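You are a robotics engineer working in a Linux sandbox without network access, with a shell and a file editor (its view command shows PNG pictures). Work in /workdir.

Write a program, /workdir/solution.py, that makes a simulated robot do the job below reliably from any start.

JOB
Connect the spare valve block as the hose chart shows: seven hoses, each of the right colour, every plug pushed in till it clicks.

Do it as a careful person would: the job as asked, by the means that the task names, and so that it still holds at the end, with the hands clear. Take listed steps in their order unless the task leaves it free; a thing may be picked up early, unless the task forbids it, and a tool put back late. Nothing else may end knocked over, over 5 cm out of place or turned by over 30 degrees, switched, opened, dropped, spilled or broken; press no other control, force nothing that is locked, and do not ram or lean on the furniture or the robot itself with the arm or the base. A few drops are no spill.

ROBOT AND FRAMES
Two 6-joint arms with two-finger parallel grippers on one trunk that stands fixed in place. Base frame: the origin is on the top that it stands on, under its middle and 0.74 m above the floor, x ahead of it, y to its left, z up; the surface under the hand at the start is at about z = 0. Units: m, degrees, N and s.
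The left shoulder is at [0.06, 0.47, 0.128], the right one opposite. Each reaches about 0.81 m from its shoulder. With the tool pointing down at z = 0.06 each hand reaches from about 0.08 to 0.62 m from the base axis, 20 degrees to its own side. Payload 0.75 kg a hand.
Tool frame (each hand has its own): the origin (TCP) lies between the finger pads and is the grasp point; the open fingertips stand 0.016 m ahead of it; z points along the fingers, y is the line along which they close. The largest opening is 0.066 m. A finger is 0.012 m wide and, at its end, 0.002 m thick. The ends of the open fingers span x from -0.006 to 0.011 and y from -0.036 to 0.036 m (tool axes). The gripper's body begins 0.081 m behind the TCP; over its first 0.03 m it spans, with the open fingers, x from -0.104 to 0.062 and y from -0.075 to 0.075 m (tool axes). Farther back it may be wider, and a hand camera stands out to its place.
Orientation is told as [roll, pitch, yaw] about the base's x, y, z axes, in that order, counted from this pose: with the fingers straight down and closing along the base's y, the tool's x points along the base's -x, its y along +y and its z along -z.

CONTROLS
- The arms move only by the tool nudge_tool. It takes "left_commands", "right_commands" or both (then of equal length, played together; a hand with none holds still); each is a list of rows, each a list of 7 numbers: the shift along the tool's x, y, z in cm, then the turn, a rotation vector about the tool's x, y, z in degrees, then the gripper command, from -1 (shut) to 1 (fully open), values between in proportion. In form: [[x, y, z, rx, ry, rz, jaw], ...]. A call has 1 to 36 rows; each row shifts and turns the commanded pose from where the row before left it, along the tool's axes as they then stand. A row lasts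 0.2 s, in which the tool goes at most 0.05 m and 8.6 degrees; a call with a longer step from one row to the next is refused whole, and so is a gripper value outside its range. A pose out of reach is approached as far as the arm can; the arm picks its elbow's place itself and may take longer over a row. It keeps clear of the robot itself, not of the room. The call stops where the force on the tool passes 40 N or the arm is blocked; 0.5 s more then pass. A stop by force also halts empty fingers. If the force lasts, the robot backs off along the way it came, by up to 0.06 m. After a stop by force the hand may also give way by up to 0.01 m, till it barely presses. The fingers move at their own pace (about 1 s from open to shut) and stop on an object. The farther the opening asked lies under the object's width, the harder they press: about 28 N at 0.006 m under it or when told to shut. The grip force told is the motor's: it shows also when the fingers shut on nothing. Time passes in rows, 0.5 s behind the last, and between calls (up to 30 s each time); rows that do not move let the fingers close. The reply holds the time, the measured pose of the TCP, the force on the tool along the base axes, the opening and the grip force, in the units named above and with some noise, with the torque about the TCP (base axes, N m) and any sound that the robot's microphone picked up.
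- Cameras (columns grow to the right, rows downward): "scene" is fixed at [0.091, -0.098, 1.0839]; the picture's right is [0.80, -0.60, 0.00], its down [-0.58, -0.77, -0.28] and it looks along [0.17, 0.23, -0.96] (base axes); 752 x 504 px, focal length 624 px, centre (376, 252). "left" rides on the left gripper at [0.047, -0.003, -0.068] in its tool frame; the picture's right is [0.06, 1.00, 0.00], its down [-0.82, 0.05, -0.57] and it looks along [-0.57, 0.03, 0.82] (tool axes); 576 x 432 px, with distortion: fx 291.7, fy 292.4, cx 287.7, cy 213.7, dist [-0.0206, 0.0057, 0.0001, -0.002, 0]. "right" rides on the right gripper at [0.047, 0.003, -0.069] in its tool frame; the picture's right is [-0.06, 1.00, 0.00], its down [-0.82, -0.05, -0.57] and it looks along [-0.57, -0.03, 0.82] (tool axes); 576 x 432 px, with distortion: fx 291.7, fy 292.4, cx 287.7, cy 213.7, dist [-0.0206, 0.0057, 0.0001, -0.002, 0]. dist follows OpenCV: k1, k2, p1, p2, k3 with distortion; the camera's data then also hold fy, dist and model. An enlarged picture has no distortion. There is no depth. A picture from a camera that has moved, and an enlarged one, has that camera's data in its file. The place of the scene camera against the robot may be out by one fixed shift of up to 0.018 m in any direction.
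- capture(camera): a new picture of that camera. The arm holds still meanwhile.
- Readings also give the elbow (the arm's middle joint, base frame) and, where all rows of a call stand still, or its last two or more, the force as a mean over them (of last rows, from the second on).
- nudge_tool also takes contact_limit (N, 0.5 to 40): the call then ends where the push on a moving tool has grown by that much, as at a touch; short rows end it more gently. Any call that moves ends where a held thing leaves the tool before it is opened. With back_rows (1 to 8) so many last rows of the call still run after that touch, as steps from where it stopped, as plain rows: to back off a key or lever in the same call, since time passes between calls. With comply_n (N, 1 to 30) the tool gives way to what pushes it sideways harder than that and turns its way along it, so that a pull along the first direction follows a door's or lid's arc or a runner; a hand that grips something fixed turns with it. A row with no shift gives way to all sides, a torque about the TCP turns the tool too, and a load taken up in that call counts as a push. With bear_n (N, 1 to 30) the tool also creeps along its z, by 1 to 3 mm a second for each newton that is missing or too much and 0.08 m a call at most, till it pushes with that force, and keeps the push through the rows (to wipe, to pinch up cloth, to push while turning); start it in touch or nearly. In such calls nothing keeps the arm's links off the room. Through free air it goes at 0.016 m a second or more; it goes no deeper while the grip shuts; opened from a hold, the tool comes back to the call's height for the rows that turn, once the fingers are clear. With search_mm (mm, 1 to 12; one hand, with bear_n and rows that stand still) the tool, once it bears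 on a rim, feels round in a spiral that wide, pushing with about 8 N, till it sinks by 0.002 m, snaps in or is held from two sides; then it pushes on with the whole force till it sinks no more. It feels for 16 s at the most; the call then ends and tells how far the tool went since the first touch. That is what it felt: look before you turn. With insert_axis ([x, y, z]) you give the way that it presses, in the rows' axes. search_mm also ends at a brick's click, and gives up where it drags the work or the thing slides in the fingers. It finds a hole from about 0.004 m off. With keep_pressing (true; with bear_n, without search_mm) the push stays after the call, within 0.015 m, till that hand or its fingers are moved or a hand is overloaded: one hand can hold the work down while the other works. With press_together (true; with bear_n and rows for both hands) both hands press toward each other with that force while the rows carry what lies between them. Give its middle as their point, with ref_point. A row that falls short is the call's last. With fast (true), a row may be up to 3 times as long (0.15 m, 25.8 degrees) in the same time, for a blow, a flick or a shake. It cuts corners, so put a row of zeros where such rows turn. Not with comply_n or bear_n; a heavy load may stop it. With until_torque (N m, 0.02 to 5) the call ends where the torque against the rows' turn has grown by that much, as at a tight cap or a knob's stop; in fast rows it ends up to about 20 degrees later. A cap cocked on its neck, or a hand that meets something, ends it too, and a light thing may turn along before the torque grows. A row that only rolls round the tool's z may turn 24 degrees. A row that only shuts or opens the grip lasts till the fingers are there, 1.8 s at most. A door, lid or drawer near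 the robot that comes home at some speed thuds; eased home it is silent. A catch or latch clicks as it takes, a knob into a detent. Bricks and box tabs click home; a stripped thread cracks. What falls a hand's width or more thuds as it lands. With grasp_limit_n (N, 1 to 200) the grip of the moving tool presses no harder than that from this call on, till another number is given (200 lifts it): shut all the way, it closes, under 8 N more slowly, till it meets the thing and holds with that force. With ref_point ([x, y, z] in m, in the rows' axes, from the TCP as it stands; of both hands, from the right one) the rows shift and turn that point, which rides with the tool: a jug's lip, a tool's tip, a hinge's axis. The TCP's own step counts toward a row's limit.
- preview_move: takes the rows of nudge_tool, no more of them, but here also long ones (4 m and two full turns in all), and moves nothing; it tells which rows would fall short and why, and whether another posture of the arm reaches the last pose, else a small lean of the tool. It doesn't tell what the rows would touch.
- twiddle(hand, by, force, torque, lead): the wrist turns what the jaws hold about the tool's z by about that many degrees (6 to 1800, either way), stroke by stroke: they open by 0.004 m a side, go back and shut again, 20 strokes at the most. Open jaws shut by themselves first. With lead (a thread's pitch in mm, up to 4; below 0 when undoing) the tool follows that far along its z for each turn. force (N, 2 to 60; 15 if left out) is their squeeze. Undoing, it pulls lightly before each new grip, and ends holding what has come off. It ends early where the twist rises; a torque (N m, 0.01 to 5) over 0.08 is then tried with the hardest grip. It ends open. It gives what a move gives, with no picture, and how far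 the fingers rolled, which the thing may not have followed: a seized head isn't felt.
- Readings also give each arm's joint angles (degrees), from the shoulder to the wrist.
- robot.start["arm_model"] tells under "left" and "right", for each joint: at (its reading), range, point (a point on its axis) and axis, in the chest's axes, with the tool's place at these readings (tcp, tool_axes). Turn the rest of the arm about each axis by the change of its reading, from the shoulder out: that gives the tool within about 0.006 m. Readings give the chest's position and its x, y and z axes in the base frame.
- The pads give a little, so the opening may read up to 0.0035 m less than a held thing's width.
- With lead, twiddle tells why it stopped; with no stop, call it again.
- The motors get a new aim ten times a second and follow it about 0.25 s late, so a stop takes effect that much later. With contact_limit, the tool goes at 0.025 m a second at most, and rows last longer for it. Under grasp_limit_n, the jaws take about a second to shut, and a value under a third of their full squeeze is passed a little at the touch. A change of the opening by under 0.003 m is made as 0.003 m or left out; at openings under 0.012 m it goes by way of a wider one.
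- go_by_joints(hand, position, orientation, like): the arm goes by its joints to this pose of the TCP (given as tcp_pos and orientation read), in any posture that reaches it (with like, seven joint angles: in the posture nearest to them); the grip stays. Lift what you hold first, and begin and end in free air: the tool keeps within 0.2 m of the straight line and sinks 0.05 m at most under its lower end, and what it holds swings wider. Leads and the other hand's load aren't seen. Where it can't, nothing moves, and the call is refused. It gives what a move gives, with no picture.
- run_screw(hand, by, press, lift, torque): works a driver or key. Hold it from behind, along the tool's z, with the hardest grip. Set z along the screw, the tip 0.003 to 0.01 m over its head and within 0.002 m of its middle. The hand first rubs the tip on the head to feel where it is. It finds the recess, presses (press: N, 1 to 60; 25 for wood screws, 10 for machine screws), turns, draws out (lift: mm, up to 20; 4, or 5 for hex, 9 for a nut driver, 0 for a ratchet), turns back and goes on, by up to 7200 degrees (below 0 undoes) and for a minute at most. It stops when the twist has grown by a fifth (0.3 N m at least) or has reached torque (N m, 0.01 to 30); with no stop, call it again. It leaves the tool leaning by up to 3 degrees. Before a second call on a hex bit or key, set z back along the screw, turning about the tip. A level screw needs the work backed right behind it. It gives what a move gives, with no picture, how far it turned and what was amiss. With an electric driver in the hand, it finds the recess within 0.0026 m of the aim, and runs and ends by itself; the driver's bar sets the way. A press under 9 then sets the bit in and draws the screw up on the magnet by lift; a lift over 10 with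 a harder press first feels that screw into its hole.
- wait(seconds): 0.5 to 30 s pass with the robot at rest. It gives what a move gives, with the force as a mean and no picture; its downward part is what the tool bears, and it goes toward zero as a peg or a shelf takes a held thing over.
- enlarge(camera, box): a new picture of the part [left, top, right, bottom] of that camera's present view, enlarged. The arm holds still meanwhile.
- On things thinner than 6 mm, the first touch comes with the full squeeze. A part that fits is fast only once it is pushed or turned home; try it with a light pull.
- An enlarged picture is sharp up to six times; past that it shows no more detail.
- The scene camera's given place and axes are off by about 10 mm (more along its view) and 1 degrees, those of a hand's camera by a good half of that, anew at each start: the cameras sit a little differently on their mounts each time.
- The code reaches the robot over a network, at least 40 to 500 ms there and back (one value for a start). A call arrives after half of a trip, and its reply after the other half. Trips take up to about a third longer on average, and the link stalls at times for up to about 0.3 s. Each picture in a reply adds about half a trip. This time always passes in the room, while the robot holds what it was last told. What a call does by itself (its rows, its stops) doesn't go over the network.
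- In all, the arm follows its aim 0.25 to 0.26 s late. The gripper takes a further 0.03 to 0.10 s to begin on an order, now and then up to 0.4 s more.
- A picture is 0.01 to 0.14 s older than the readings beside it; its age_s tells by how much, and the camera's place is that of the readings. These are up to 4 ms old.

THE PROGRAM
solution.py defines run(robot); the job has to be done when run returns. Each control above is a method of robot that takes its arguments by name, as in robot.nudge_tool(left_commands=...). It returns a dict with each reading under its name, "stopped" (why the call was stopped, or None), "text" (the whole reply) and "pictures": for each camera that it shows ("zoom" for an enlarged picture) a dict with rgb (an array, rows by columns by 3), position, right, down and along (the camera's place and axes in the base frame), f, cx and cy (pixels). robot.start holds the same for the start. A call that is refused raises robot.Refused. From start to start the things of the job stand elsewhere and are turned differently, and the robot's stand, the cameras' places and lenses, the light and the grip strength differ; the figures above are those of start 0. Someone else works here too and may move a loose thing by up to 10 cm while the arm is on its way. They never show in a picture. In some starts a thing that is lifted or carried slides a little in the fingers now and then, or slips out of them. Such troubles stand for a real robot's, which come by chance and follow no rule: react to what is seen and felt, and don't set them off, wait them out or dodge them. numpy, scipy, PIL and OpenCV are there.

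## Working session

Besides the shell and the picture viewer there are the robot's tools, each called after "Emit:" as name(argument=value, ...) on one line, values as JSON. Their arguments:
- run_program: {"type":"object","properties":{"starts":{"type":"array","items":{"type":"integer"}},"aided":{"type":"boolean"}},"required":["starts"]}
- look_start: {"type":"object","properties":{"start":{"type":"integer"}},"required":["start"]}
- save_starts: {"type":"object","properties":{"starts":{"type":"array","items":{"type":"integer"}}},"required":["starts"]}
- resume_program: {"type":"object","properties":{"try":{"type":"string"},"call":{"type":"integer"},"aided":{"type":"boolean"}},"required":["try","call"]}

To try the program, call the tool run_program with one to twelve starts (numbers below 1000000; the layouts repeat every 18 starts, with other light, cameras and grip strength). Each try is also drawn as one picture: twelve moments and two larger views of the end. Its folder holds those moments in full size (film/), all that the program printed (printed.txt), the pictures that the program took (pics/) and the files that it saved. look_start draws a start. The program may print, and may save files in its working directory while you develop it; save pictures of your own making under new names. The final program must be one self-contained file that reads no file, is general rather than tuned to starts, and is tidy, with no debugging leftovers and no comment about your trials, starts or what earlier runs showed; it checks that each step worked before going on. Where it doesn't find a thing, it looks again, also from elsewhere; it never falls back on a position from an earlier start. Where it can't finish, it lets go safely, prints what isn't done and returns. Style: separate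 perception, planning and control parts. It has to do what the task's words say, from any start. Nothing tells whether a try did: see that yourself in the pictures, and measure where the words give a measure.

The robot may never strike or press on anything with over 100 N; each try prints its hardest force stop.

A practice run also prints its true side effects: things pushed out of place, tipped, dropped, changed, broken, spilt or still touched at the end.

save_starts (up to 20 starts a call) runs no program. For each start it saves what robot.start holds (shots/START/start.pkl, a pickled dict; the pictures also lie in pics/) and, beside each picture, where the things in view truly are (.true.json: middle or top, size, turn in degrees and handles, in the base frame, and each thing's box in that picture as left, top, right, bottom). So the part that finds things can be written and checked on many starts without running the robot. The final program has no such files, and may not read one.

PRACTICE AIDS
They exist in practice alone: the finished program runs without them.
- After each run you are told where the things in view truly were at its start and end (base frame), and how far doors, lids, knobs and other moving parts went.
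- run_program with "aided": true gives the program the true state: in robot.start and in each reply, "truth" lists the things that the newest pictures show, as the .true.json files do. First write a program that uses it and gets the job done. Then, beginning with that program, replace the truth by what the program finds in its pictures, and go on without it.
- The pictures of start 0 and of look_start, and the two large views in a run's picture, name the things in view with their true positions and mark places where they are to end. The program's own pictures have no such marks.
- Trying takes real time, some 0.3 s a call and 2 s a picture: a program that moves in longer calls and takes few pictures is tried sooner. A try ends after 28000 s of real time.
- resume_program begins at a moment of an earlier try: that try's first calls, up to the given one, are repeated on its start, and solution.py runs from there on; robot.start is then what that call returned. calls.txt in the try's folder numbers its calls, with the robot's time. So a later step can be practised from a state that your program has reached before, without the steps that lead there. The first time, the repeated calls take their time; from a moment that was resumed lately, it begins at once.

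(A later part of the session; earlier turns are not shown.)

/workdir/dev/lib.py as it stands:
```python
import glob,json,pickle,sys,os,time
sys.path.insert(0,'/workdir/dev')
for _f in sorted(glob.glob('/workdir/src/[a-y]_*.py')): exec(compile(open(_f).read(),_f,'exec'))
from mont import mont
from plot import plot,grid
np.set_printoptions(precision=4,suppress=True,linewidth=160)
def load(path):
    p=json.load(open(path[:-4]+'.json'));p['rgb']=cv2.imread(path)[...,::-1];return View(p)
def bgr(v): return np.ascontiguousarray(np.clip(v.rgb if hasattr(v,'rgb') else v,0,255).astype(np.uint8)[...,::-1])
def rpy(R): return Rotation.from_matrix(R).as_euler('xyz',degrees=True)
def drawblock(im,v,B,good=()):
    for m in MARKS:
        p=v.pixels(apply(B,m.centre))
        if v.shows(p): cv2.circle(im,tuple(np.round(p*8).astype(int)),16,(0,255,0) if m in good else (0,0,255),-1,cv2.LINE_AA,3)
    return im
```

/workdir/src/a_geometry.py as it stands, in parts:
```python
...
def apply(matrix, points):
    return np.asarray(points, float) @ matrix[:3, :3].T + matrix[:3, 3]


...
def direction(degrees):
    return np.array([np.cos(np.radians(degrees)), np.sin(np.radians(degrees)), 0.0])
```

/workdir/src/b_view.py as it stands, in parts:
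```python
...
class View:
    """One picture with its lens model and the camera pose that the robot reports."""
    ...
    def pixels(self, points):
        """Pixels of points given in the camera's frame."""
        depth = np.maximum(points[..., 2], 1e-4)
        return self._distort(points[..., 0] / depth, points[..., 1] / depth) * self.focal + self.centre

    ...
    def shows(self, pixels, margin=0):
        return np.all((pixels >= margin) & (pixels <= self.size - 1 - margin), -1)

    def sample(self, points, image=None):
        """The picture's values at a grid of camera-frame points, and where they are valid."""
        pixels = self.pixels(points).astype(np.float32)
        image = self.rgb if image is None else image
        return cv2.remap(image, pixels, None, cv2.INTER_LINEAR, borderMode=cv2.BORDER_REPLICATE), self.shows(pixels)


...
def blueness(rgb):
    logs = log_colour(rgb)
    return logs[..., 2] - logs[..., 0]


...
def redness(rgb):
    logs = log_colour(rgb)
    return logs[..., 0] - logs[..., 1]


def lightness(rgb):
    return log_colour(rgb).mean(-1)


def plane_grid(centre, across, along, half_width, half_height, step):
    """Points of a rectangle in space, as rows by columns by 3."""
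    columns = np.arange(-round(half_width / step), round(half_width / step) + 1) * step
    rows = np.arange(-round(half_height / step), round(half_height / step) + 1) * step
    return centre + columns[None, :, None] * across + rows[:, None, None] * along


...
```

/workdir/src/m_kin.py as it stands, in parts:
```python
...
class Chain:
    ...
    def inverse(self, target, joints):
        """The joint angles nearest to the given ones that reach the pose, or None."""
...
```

```bash
cd /workdir; cat > dev/data.py <<'E'
from exp import *
def unpack(d):
    v=View.__new__(View);v.__dict__.update(d);v.rgb=v.rgb.astype(np.float32);return v
def survey(s):
    d=pickle.load(open(glob.glob(f'/workdir/runs/02[01]_start{s}/data.pkl')[0],'rb'))
    for a in d.values(): a['views']=[unpack(v) for v in a['views']]
    return d
def true_plugs(s):
    out={}
    for f in glob.glob(f'/workdir/shots/{s}/pics/*.true.json'):
        col=None
        for t in json.load(open(f))['things']:
            if 'air hose' in t['name']: col=t['name'].split()[0]
            if t['name']=='hose plug': out[tuple(t['centre'])]=(t['yaw']+90,t['tilt'],col)
    return out
E
cd dev; python - <<'E'
from data import *
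for s in range(18):
    d=survey(s)
    for side,a in d.items():
        print(s,side[0],a['log'],(a['block'][:2,3]*1000).round(0),rpy(a['block'][:3,:3])[2].round(1),'mount',(a['values'][6:9]*1000).round(0),end=' | ' if side=='left' else '\n')
E
```

```text
0 l [23, (20, np.float64(10.8)), (27, np.float64(2.6)), (29, np.float64(2.0)), (13, np.float64(1.1))] [409.  34.] 0.1 mount [-3. -1.  1.] | 0 r [20, (22, np.float64(11.7)), (29, np.float64(1.6)), (30, np.float64(0.8)), (13, np.float64(0.4))] [427.  22.] -1.5 mount [-5.  1.  1.]
1 l [28, (23, np.float64(1.6)), (29, np.float64(1.9)), (30, np.float64(1.6)), (12, np.float64(1.2))] [412. -13.] 0.6 mount [4. 3. 4.] | 1 r [30, (26, np.float64(4.7)), (34, np.float64(5.0)), (31, np.float64(1.4)), (14, np.float64(0.9))] [410. -22.] -1.1 mount [-10.  -3.   0.]
2 l [21, (20, np.float64(6.6)), (24, np.float64(2.2)), (31, np.float64(0.4)), None] [413.  -8.] 0.7 mount [1. 4. 8.] | 2 r [26, (26, np.float64(3.4)), (28, np.float64(1.7)), (30, np.float64(1.2)), (13, np.float64(0.5))] [413. -12.] 0.2 mount [-1.  4.  1.]
3 l [26, (28, np.float64(11.3)), (28, np.float64(1.1)), (28, np.float64(0.9)), (14, np.float64(1.8))] [391. -27.] -1.1 mount [-3.  0.  0.] | 3 r [32, (28, np.float64(9.7)), (29, np.float64(0.5)), (28, np.float64(1.4)), (15, np.float64(1.0))] [410. -19.] -0.5 mount [ -0.  -1. -14.]
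4 l [18, (22, np.float64(9.9)), (25, np.float64(1.9)), (28, np.float64(1.0)), (12, np.float64(0.4))] [410. -56.] 1.1 mount [ 1.  1. -3.] | 4 r [30, (26, np.float64(2.2)), (32, np.float64(3.4)), (30, np.float64(1.4)), (13, np.float64(1.8))] [405. -67.] -0.5 mount [-7.  2. -0.]
5 l [28, (22, np.float64(7.2)), (28, np.float64(1.7)), (31, np.float64(0.2)), (12, np.float64(1.1))] [350. -19.] -0.4 mount [ 4. -1. 10.] | 5 r [30, (23, np.float64(4.9)), (24, np.float64(0.5)), (30, np.float64(0.4)), (14, np.float64(0.7))] [344.  -8.] 1.0 mount [  6.  -2. -12.]
6 l [27, (28, np.float64(14.1)), (28, np.float64(1.3)), (30, np.float64(0.4)), (12, np.float64(0.8))] [369. -61.] 0.8 mount [ 3.  5. -1.] | 6 r [32, (23, np.float64(6.1)), (24, np.float64(3.9)), (28, np.float64(1.7)), (13, np.float64(1.5))] [365. -70.] -0.9 mount [ 5.  2. -5.]
7 l [31, (31, np.float64(3.5)), (28, np.float64(0.6)), (30, np.float64(1.2)), (13, np.float64(0.3))] [403.  78.] -0.6 mount [0. 4. 2.] | 7 r [20, (30, np.float64(7.7)), (29, np.float64(2.2)), (29, np.float64(0.7)), None] [415.  82.] -0.6 mount [-4.  2.  2.]
8 l [26, (25, np.float64(2.2)), (28, np.float64(1.3)), (30, np.float64(1.0)), (13, np.float64(0.3))] [399. -16.] -0.1 mount [ 2.  0. -4.] | 8 r [0, 26, (23, np.float64(9.4)), (28, np.float64(0.9)), (29, np.float64(1.4)), (14, np.float64(1.1))] [411. -16.] -0.0 mount [-1. -2. -1.]
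9 l [18, (19, np.float64(4.2)), (24, np.float64(0.9)), (30, np.float64(1.4)), None] [406. -15.] 0.4 mount [-0.  6. -3.] | 9 r [23, (24, np.float64(4.0)), (32, np.float64(3.7)), (30, np.float64(0.4)), (13, np.float64(0.7))] [397.  -8.] 0.7 mount [-6. -1.  1.]
10 l [19, (21, np.float64(5.4)), (27, np.float64(2.2)), (29, np.float64(1.7)), None] [412. -63.] 0.8 mount [ 4. -0. -3.] | 10 r [29, (21, np.float64(8.6)), (27, np.float64(4.6)), (32, np.float64(0.5)), None] [398. -60.] 0.7 mount [-0.  7. 12.]
11 l [22, (23, np.float64(13.1)), (26, np.float64(1.5)), (30, np.float64(0.9)), (13, np.float64(1.1))] [408. -14.] 0.3 mount [-4. -2. -5.] | 11 r [30, None, (28, np.float64(16.1)), (31, np.float64(0.6)), (14, np.float64(0.9))] [403. -18.] -0.1 mount [-2. -1.  2.]
12 l [24, None, (25, np.float64(17.7)), (30, np.float64(1.2)), (12, np.float64(2.1))] [410. -14.] 0.2 mount [-0.  8. -3.] | 12 r [29, (23, np.float64(11.8)), (28, np.float64(2.7)), (31, np.float64(1.0)), None] [412. -28.] -1.6 mount [-1. -0. 13.]
13 l [23, (25, np.float64(11.9)), (28, np.float64(1.1)), (28, np.float64(1.0)), (12, np.float64(1.5))] [410. -27.] -1.0 mount [  1.   2. -10.] | 13 r [32, (28, np.float64(7.4)), (28, np.float64(3.6)), (32, np.float64(0.5)), None] [413. -24.] -1.1 mount [ 2.  1. 11.]
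14 l [30, (30, np.float64(4.8)), (28, np.float64(0.7)), (30, np.float64(0.9)), (13, np.float64(1.0))] [402. -14.] 0.5 mount [ 1.  4. -2.] | 14 r [31, (27, np.float64(8.8)), (30, np.float64(2.3)), (32, np.float64(0.9)), None] [410. -22.] -0.6 mount [-2. -1. 15.]
15 l [16, (17, np.float64(10.7)), (24, np.float64(2.5)), (23, np.float64(1.2)), None] [415. -10.] 0.8 mount [-3. -1. -5.] | 15 r [29, (26, np.float64(6.1)), (28, np.float64(1.3)), (28, np.float64(0.4)), (12, np.float64(0.9))] [401. -15.] 0.1 mount [ 3.  4. -6.]
16 l [29, (26, np.float64(3.6)), (26, np.float64(3.3)), (30, np.float64(1.1)), (15, np.float64(0.7))] [405.  -5.] 1.3 mount [ 4. -2. -1.] | 16 r [28, (26, np.float64(8.8)), (33, np.float64(2.5)), (27, np.float64(1.0)), (12, np.float64(0.6))] [393.  -8.] 0.3 mount [-7.  6. -0.]
17 l [27, (30, np.float64(12.4)), (28, np.float64(0.7)), (29, np.float64(1.0)), (15, np.float64(0.4))] [402.  -9.] 0.6 mount [ -0.   2. -10.] | 17 r [29, (23, np.float64(11.7)), (31, np.float64(3.3)), (30, np.float64(1.0)), None] [403. -18.] -0.7 mount [-2. -2. 14.]
```

```bash
cd /workdir/dev; cat >> data.py <<'E'
def ortho(v,x0,x1,y0,y1,step=0.001,z=0.007):
    g=plane_grid(np.array([(x0+x1)/2,(y0+y1)/2,z]),np.array([0,-1.,0]),np.array([-1.,0,0]),(y1-y0)/2,(x1-x0)/2,step)
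    im,ok=v.sample(apply(inverse(v.camera),g));return im*ok[...,None]
def tile(ims,c,out='/workdir/v/a.png'):
    h=max(i.shape[0] for i in ims);w=max(i.shape[1] for i in ims);r=(len(ims)+c-1)//c
    M=np.zeros((r*h,c*w,3),np.uint8)
    for k,i in enumerate(ims): M[k//c*h:k//c*h+i.shape[0],k%c*w:k%c*w+i.shape[1]]=i
    cv2.imwrite(out,M)
E
python - <<'E'
from data import *
ims=[]
for s in (6,7,10):
    a=survey(s)['left'];n=a['n']
    ims+=[bgr(v) for v in a['views'][n:n+2]]
tile([ims[i] for i in (0,2,4,1,3,5)],3)
E
```

```text
(no output)
```

View /workdir/v/a.png

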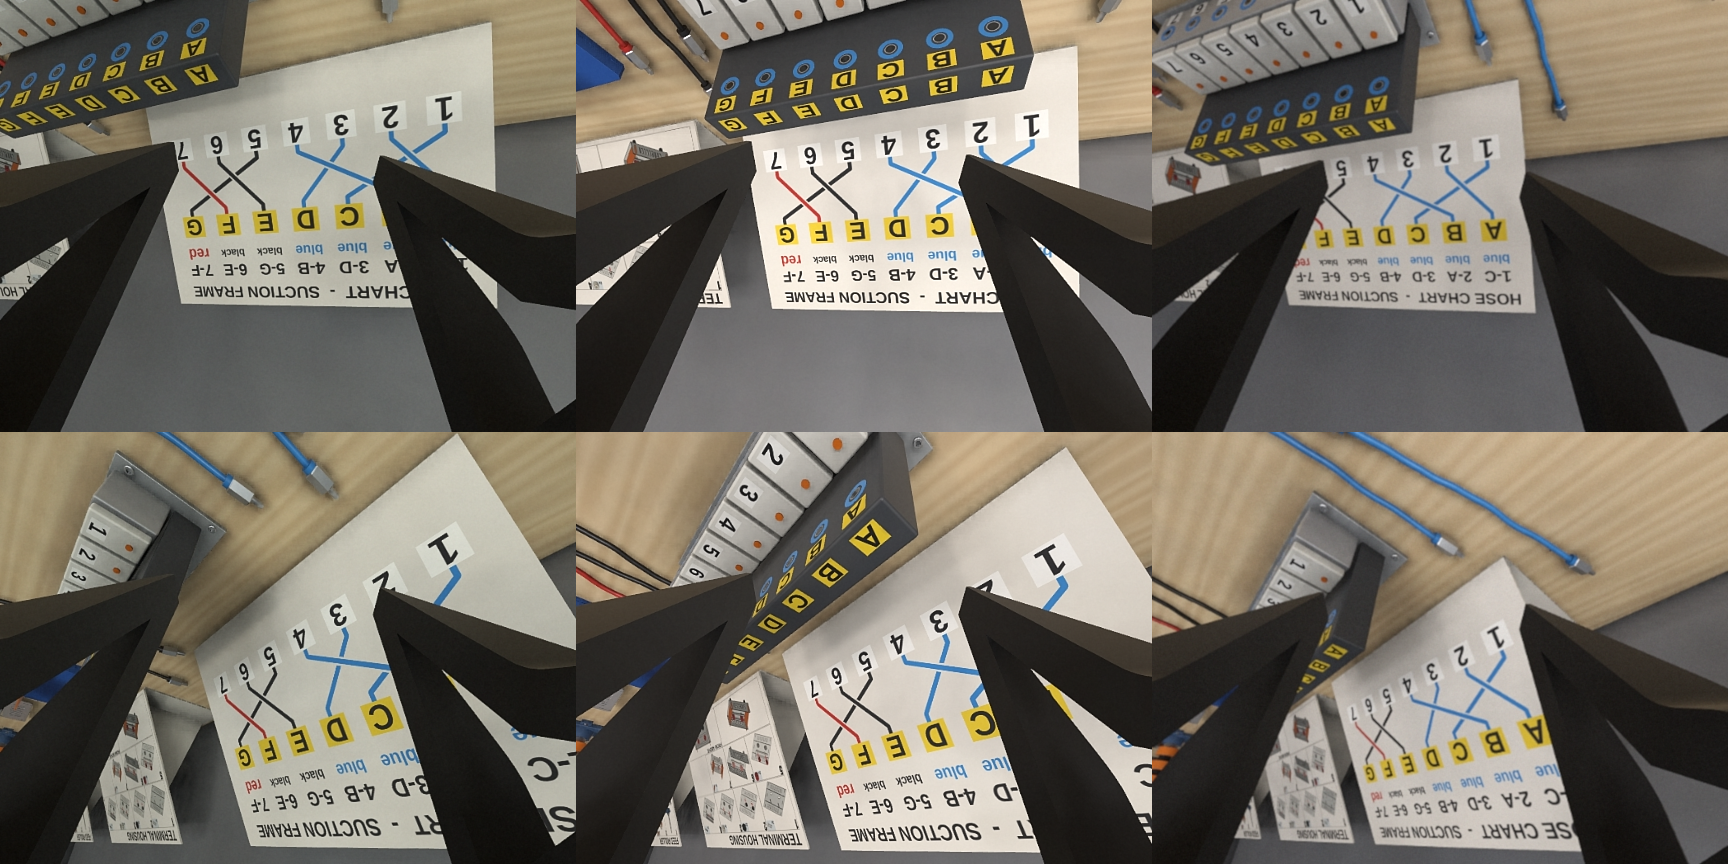

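```bash
cd /workdir/dev; python - <<'E'
from data import *
ims=[]
for s in (8,15,5):
    a=survey(s)['right']
    ims+=[bgr(ortho(v,0.08,0.62,-0.46,0.0)) for v in a['views'][-3:-1]]
    a=survey(s)['left']
    ims+=[bgr(ortho(v,0.08,0.62,0.0,0.46)) for v in a['views'][-3:-2]]
tile(ims,3)
E
```

```text
(no output)
```

View /workdir/v/a.png

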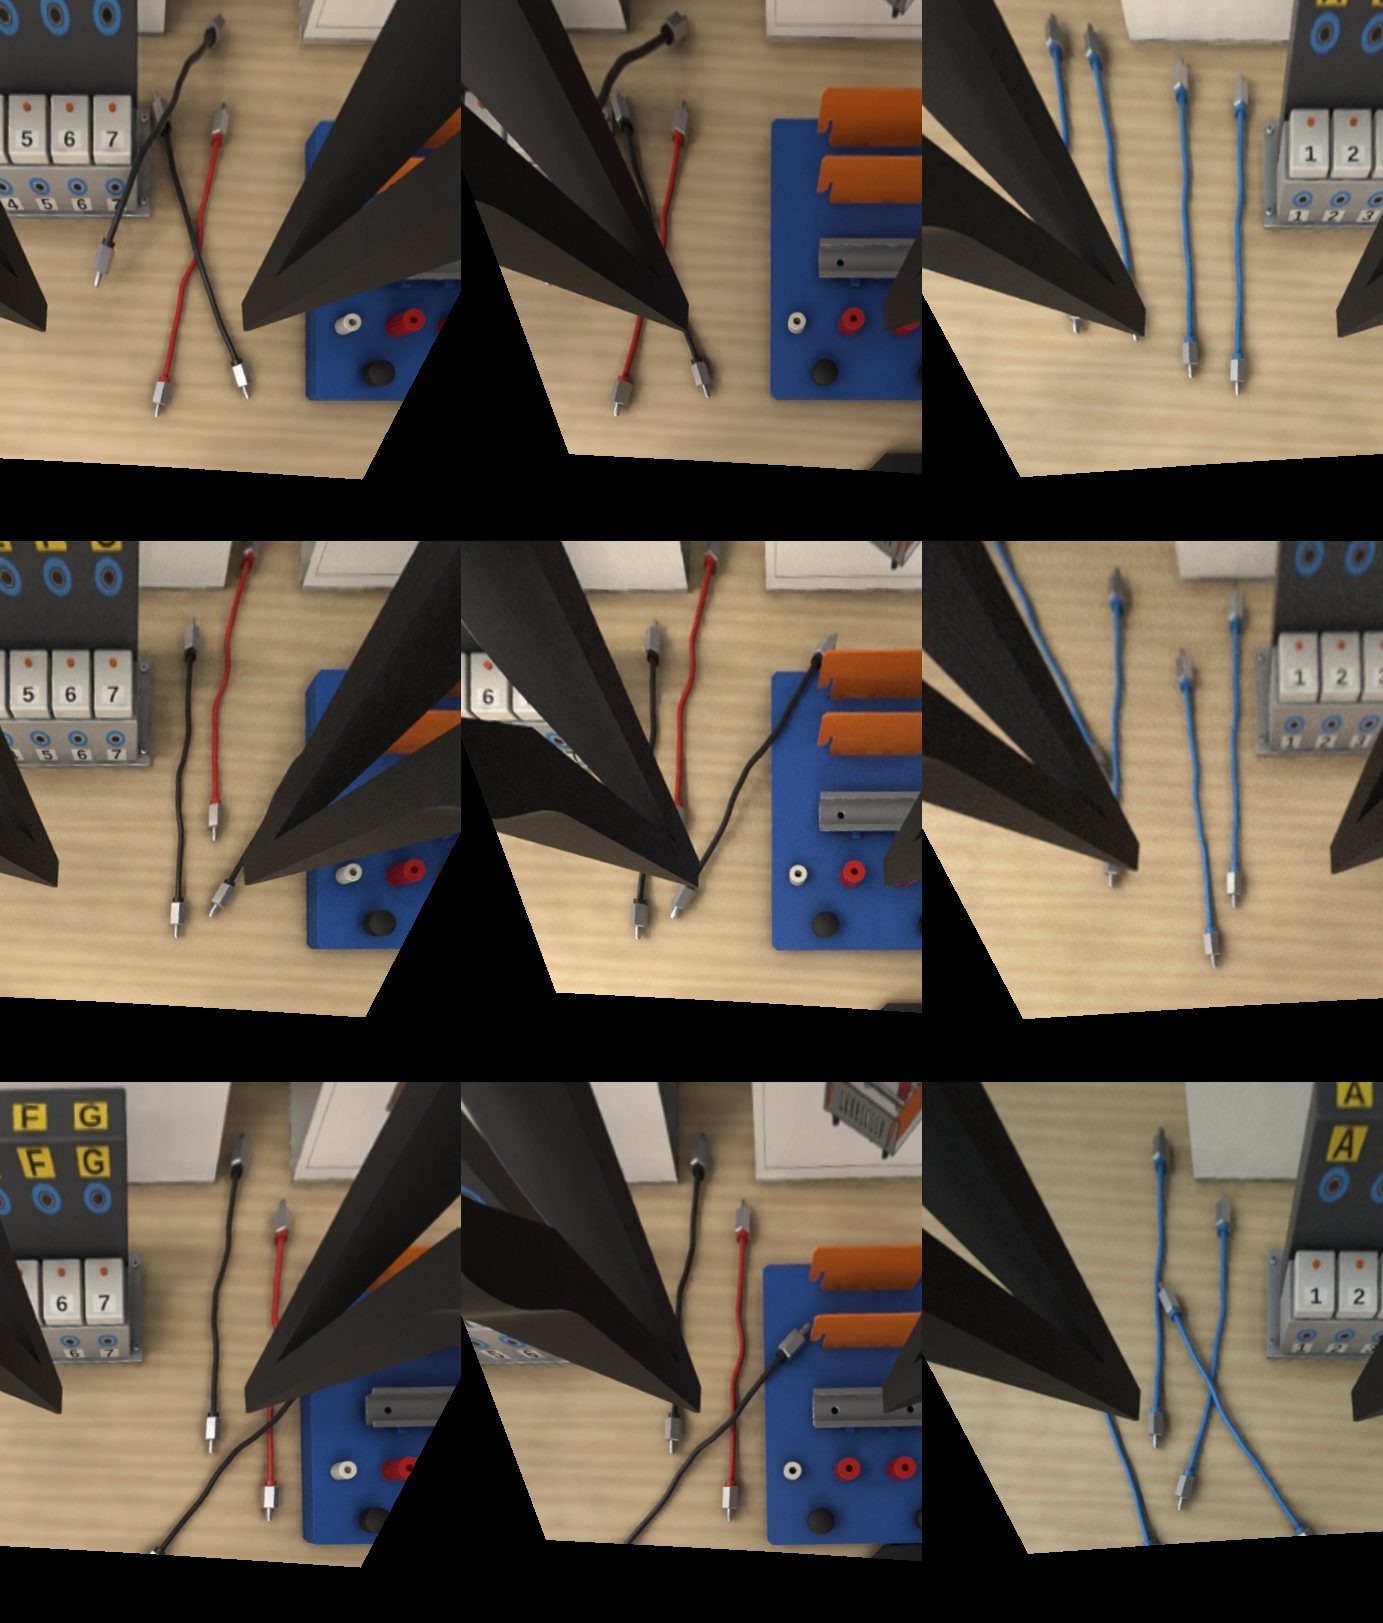

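```bash
cd /workdir/dev; python - <<'E'
from data import *
S={}
W=[]
for s in range(18):
    d=survey(s);tp=true_plugs(s)
    for side,a in d.items():
        v=a['views'][-3]
        ch=np.stack([blueness(v.rgb),redness(v.rgb),lightness(v.rgb)],-1)
        w=np.median(ch[:140].reshape(-1,3),0);W.append(w)
        # offset between this arm's world and truth is found by brute force
        pts=[(np.array(p),h,c) for p,(h,t,c) in tp.items() if p[2]<0.009 and p[0]<0.33]
        def px(P): return v.pixels(apply(inverse(v.camera),P))
        pts=[(p,h+180 if np.cos(np.radians(h))>0 else h,c) for p,h,c in pts if v.shows(px(p),30) and (px(p)[1]<110 or 215<px(p)[0]<360)]
        if not pts: continue
        off=np.array([[dx,dy,0] for dx in np.arange(-20,21)/1e3 for dy in np.arange(-15,16)/1e3])
        def samp(P): 
            q=np.clip(np.round(px(P)).astype(int),0,v.size-1);return ch[q[...,1],q[...,0]]-w
        sc=0
        for p,h,c in pts:
            for t in (-0.012,-0.004,0.004):
              for u in (-0.005,0,0.005):
                sc=sc+np.clip(samp(off+p+t*direction(h)+u*direction(h+90))[:,0],0,0.4)
        o=off[np.argmax(ndimage.uniform_filter(sc.reshape(41,31),3))]
        for p,h,c in pts:
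            for t in (-0.010,-0.004,0.002):
              for u in (-0.003,0,0.003): S.setdefault('hex',[]).append(samp(o+p+t*direction(h)+u*direction(h+90)))
            for t in (-0.025,-0.03):
                r=np.array([samp(o+p+t*direction(h)+u*direction(h+90)) for u in np.arange(-4,5)/1e3])
                k={'blue':r[:,0],'red':r[:,1],'black':-r[:,2]}[c].argmax();S.setdefault(c,[]).append(r[k])
        S.setdefault('wood',[]).extend((ch[:100:7,150:430:7]-w).reshape(-1,3))
W=np.array(W);print('wood abs',W.min(0),W.max(0))
for k,x in S.items(): print(k,len(x),np.percentile(x,[3,15,50,85,97],axis=0).T.round(2).tolist())
E
```

```text
wood abs [-0.4249  0.0617  4.9606] [-0.2323  0.1454  5.2508]
hex 423 [[0.27, 0.3, 0.33, 0.6, 1.06], [-0.54, -0.25, -0.11, -0.1, -0.09], [-0.65, -0.55, -0.28, 0.27, 0.39]]
blue 70 [[1.16, 1.2, 1.25, 1.27, 1.31], [-0.72, -0.71, -0.67, -0.64, -0.62], [-0.69, -0.58, -0.47, -0.37, -0.33]]
wood 17400 [[-0.04, -0.03, -0.0, 0.02, 0.18], [-0.05, -0.01, 0.0, 0.01, 0.02], [-0.41, -0.06, 0.01, 0.07, 0.12]]
black 24 [[0.06, 0.09, 0.19, 0.26, 0.29], [-0.11, -0.09, -0.05, -0.01, 0.0], [-1.55, -1.49, -1.4, -1.33, -1.31]]
```

```bash
cd /workdir && ls && ls src dev && wc -l src/* dev/*.py && cat src/a_geometry.py src/b_view.py
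```

```text
dev
pics
runs
shots
solution.py
src
start0
v
dev:
__pycache__
an1.py
an2.py
an3.py
base0.py
base1.py
data.py
exp.py
kin.py
lib.py
mont.py
plot.py
reach.py
t1.py
t2.py
t3.py
t4.py
t5.py
t6.py

src:
a_geometry.py
b_view.py
c_block.py
m_kin.py
n_arm.py
   67 src/a_geometry.py
   88 src/b_view.py
  128 src/c_block.py
   61 src/m_kin.py
  158 src/n_arm.py
   17 dev/an1.py
   61 dev/an2.py
   12 dev/an3.py
   27 dev/base0.py
    7 dev/base1.py
   23 dev/data.py
   44 dev/exp.py
   40 dev/kin.py
   15 dev/lib.py
   21 dev/mont.py
   18 dev/plot.py
   29 dev/reach.py
    8 dev/t1.py
   19 dev/t2.py
   24 dev/t3.py
   23 dev/t4.py
   19 dev/t5.py
    9 dev/t6.py
  918 total
import itertools

import cv2
import numpy as np
from scipy import ndimage
from scipy.optimize import least_squares
from scipy.spatial.transform import Rotation

# ----------------------------------------------------------------------------
# Geometry
# ----------------------------------------------------------------------------

TOOL_DOWN = np.diag([-1.0, 1.0, -1.0])
UP = np.array([0.0, 0.0, 1.0])


def unit(v):
    return np.asarray(v, float) / np.linalg.norm(v)


def turn(vector):
    return Rotation.from_rotvec(vector).as_matrix()


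def turn_vector(matrix):
    return Rotation.from_matrix(matrix).as_rotvec()


def euler(roll, pitch, yaw):
    return Rotation.from_euler("xyz", [roll, pitch, yaw], degrees=True).as_matrix()


def pose(position=(0, 0, 0), rotation=np.eye(3)):
    matrix = np.eye(4)
    matrix[:3, :3], matrix[:3, 3] = rotation, position
    return matrix


def small_pose(six):
    return pose(six[:3], turn(six[3:]))


def inverse(matrix):
    return pose(-matrix[:3, :3].T @ matrix[:3, 3], matrix[:3, :3].T)


def apply(matrix, points):
    return np.asarray(points, float) @ matrix[:3, :3].T + matrix[:3, 3]


def difference(to, of):
    """Shift and turn, in the outer frame, that take one pose to another."""
    return np.r_[to[:3, 3] - of[:3, 3], turn_vector(to[:3, :3] @ of[:3, :3].T)]


def wrap(degrees):
    return (degrees + 180.0) % 360.0 - 180.0


def heading(vector):
    return np.degrees(np.arctan2(vector[1], vector[0]))


def direction(degrees):
    return np.array([np.cos(np.radians(degrees)), np.sin(np.radians(degrees)), 0.0])


# ----------------------------------------------------------------------------
# Perception: pictures
# ----------------------------------------------------------------------------

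class View:
    """One picture with its lens model and the camera pose that the robot reports."""

    def __init__(self, picture):
        self.rgb = np.asarray(picture["rgb"], np.float32)
        axes = np.array([picture["right"], picture["down"], picture["along"]]).T
        self.reported = pose(picture["position"], Rotation.from_matrix(axes).as_matrix())
        self.focal = np.array([picture["f"], picture.get("fy", picture["f"])])
        self.centre = np.array([picture["cx"], picture["cy"]]) - 0.5
        self.dist = np.asarray(picture.get("dist", np.zeros(5)), float)
        self.size = np.array(self.rgb.shape[1::-1])

    def _distort(self, x, y):
        k1, k2, p1, p2, _ = self.dist
        r2 = np.minimum(x * x + y * y, 4.0)
        gain = 1 + k1 * r2 + k2 * r2 * r2
        return np.stack([x * gain + 2 * p1 * x * y + p2 * (r2 + 2 * x * x),
                         y * gain + p1 * (r2 + 2 * y * y) + 2 * p2 * x * y], -1)

    def pixels(self, points):
        """Pixels of points given in the camera's frame."""
        depth = np.maximum(points[..., 2], 1e-4)
        return self._distort(points[..., 0] / depth, points[..., 1] / depth) * self.focal + self.centre

    def rays(self, pixels):
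        """Directions (of depth one) in the camera's frame through these pixels."""
        seen = (np.asarray(pixels, float) - self.centre) / self.focal
        ideal = seen.copy()
        for _ in range(4):
            ideal += seen - self._distort(ideal[..., 0], ideal[..., 1])
        return np.concatenate([ideal, np.ones(ideal.shape[:-1] + (1,))], -1)

    def shows(self, pixels, margin=0):
        return np.all((pixels >= margin) & (pixels <= self.size - 1 - margin), -1)

    def sample(self, points, image=None):
        """The picture's values at a grid of camera-frame points, and where they are valid."""
        pixels = self.pixels(points).astype(np.float32)
        image = self.rgb if image is None else image
        return cv2.remap(image, pixels, None, cv2.INTER_LINEAR, borderMode=cv2.BORDER_REPLICATE), self.shows(pixels)


def log_colour(rgb):
    return np.log(rgb + np.float32(14.0))


def blueness(rgb):
    logs = log_colour(rgb)
    return logs[..., 2] - logs[..., 0]


def yellowness(rgb):
    logs = log_colour(rgb)
    return (logs[..., 0] + logs[..., 1]) / 2 - logs[..., 2]


def redness(rgb):
    logs = log_colour(rgb)
    return logs[..., 0] - logs[..., 1]


def lightness(rgb):
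    return log_colour(rgb).mean(-1)


def plane_grid(centre, across, along, half_width, half_height, step):
    """Points of a rectangle in space, as rows by columns by 3."""
    columns = np.arange(-round(half_width / step), round(half_width / step) + 1) * step
    rows = np.arange(-round(half_height / step), round(half_height / step) + 1) * step
    return centre + columns[None, :, None] * across + rows[:, None, None] * along


def peak(score):
    """Sub-pixel (column, row) and height of a score map's maximum; None if it lies on the border."""
    row, column = np.unravel_index(np.argmax(score), score.shape)
    if not (0 < row < score.shape[0] - 1 and 0 < column < score.shape[1] - 1):
        return None

    def vertex(a, b, c):
        return 0.5 * (a - c) / min(a - 2 * b + c, -1e-9)
    return (np.array([column + vertex(*score[row, column - 1:column + 2]),
                      row + vertex(*score[row - 1:row + 2, column])]), float(score[row, column]))
```

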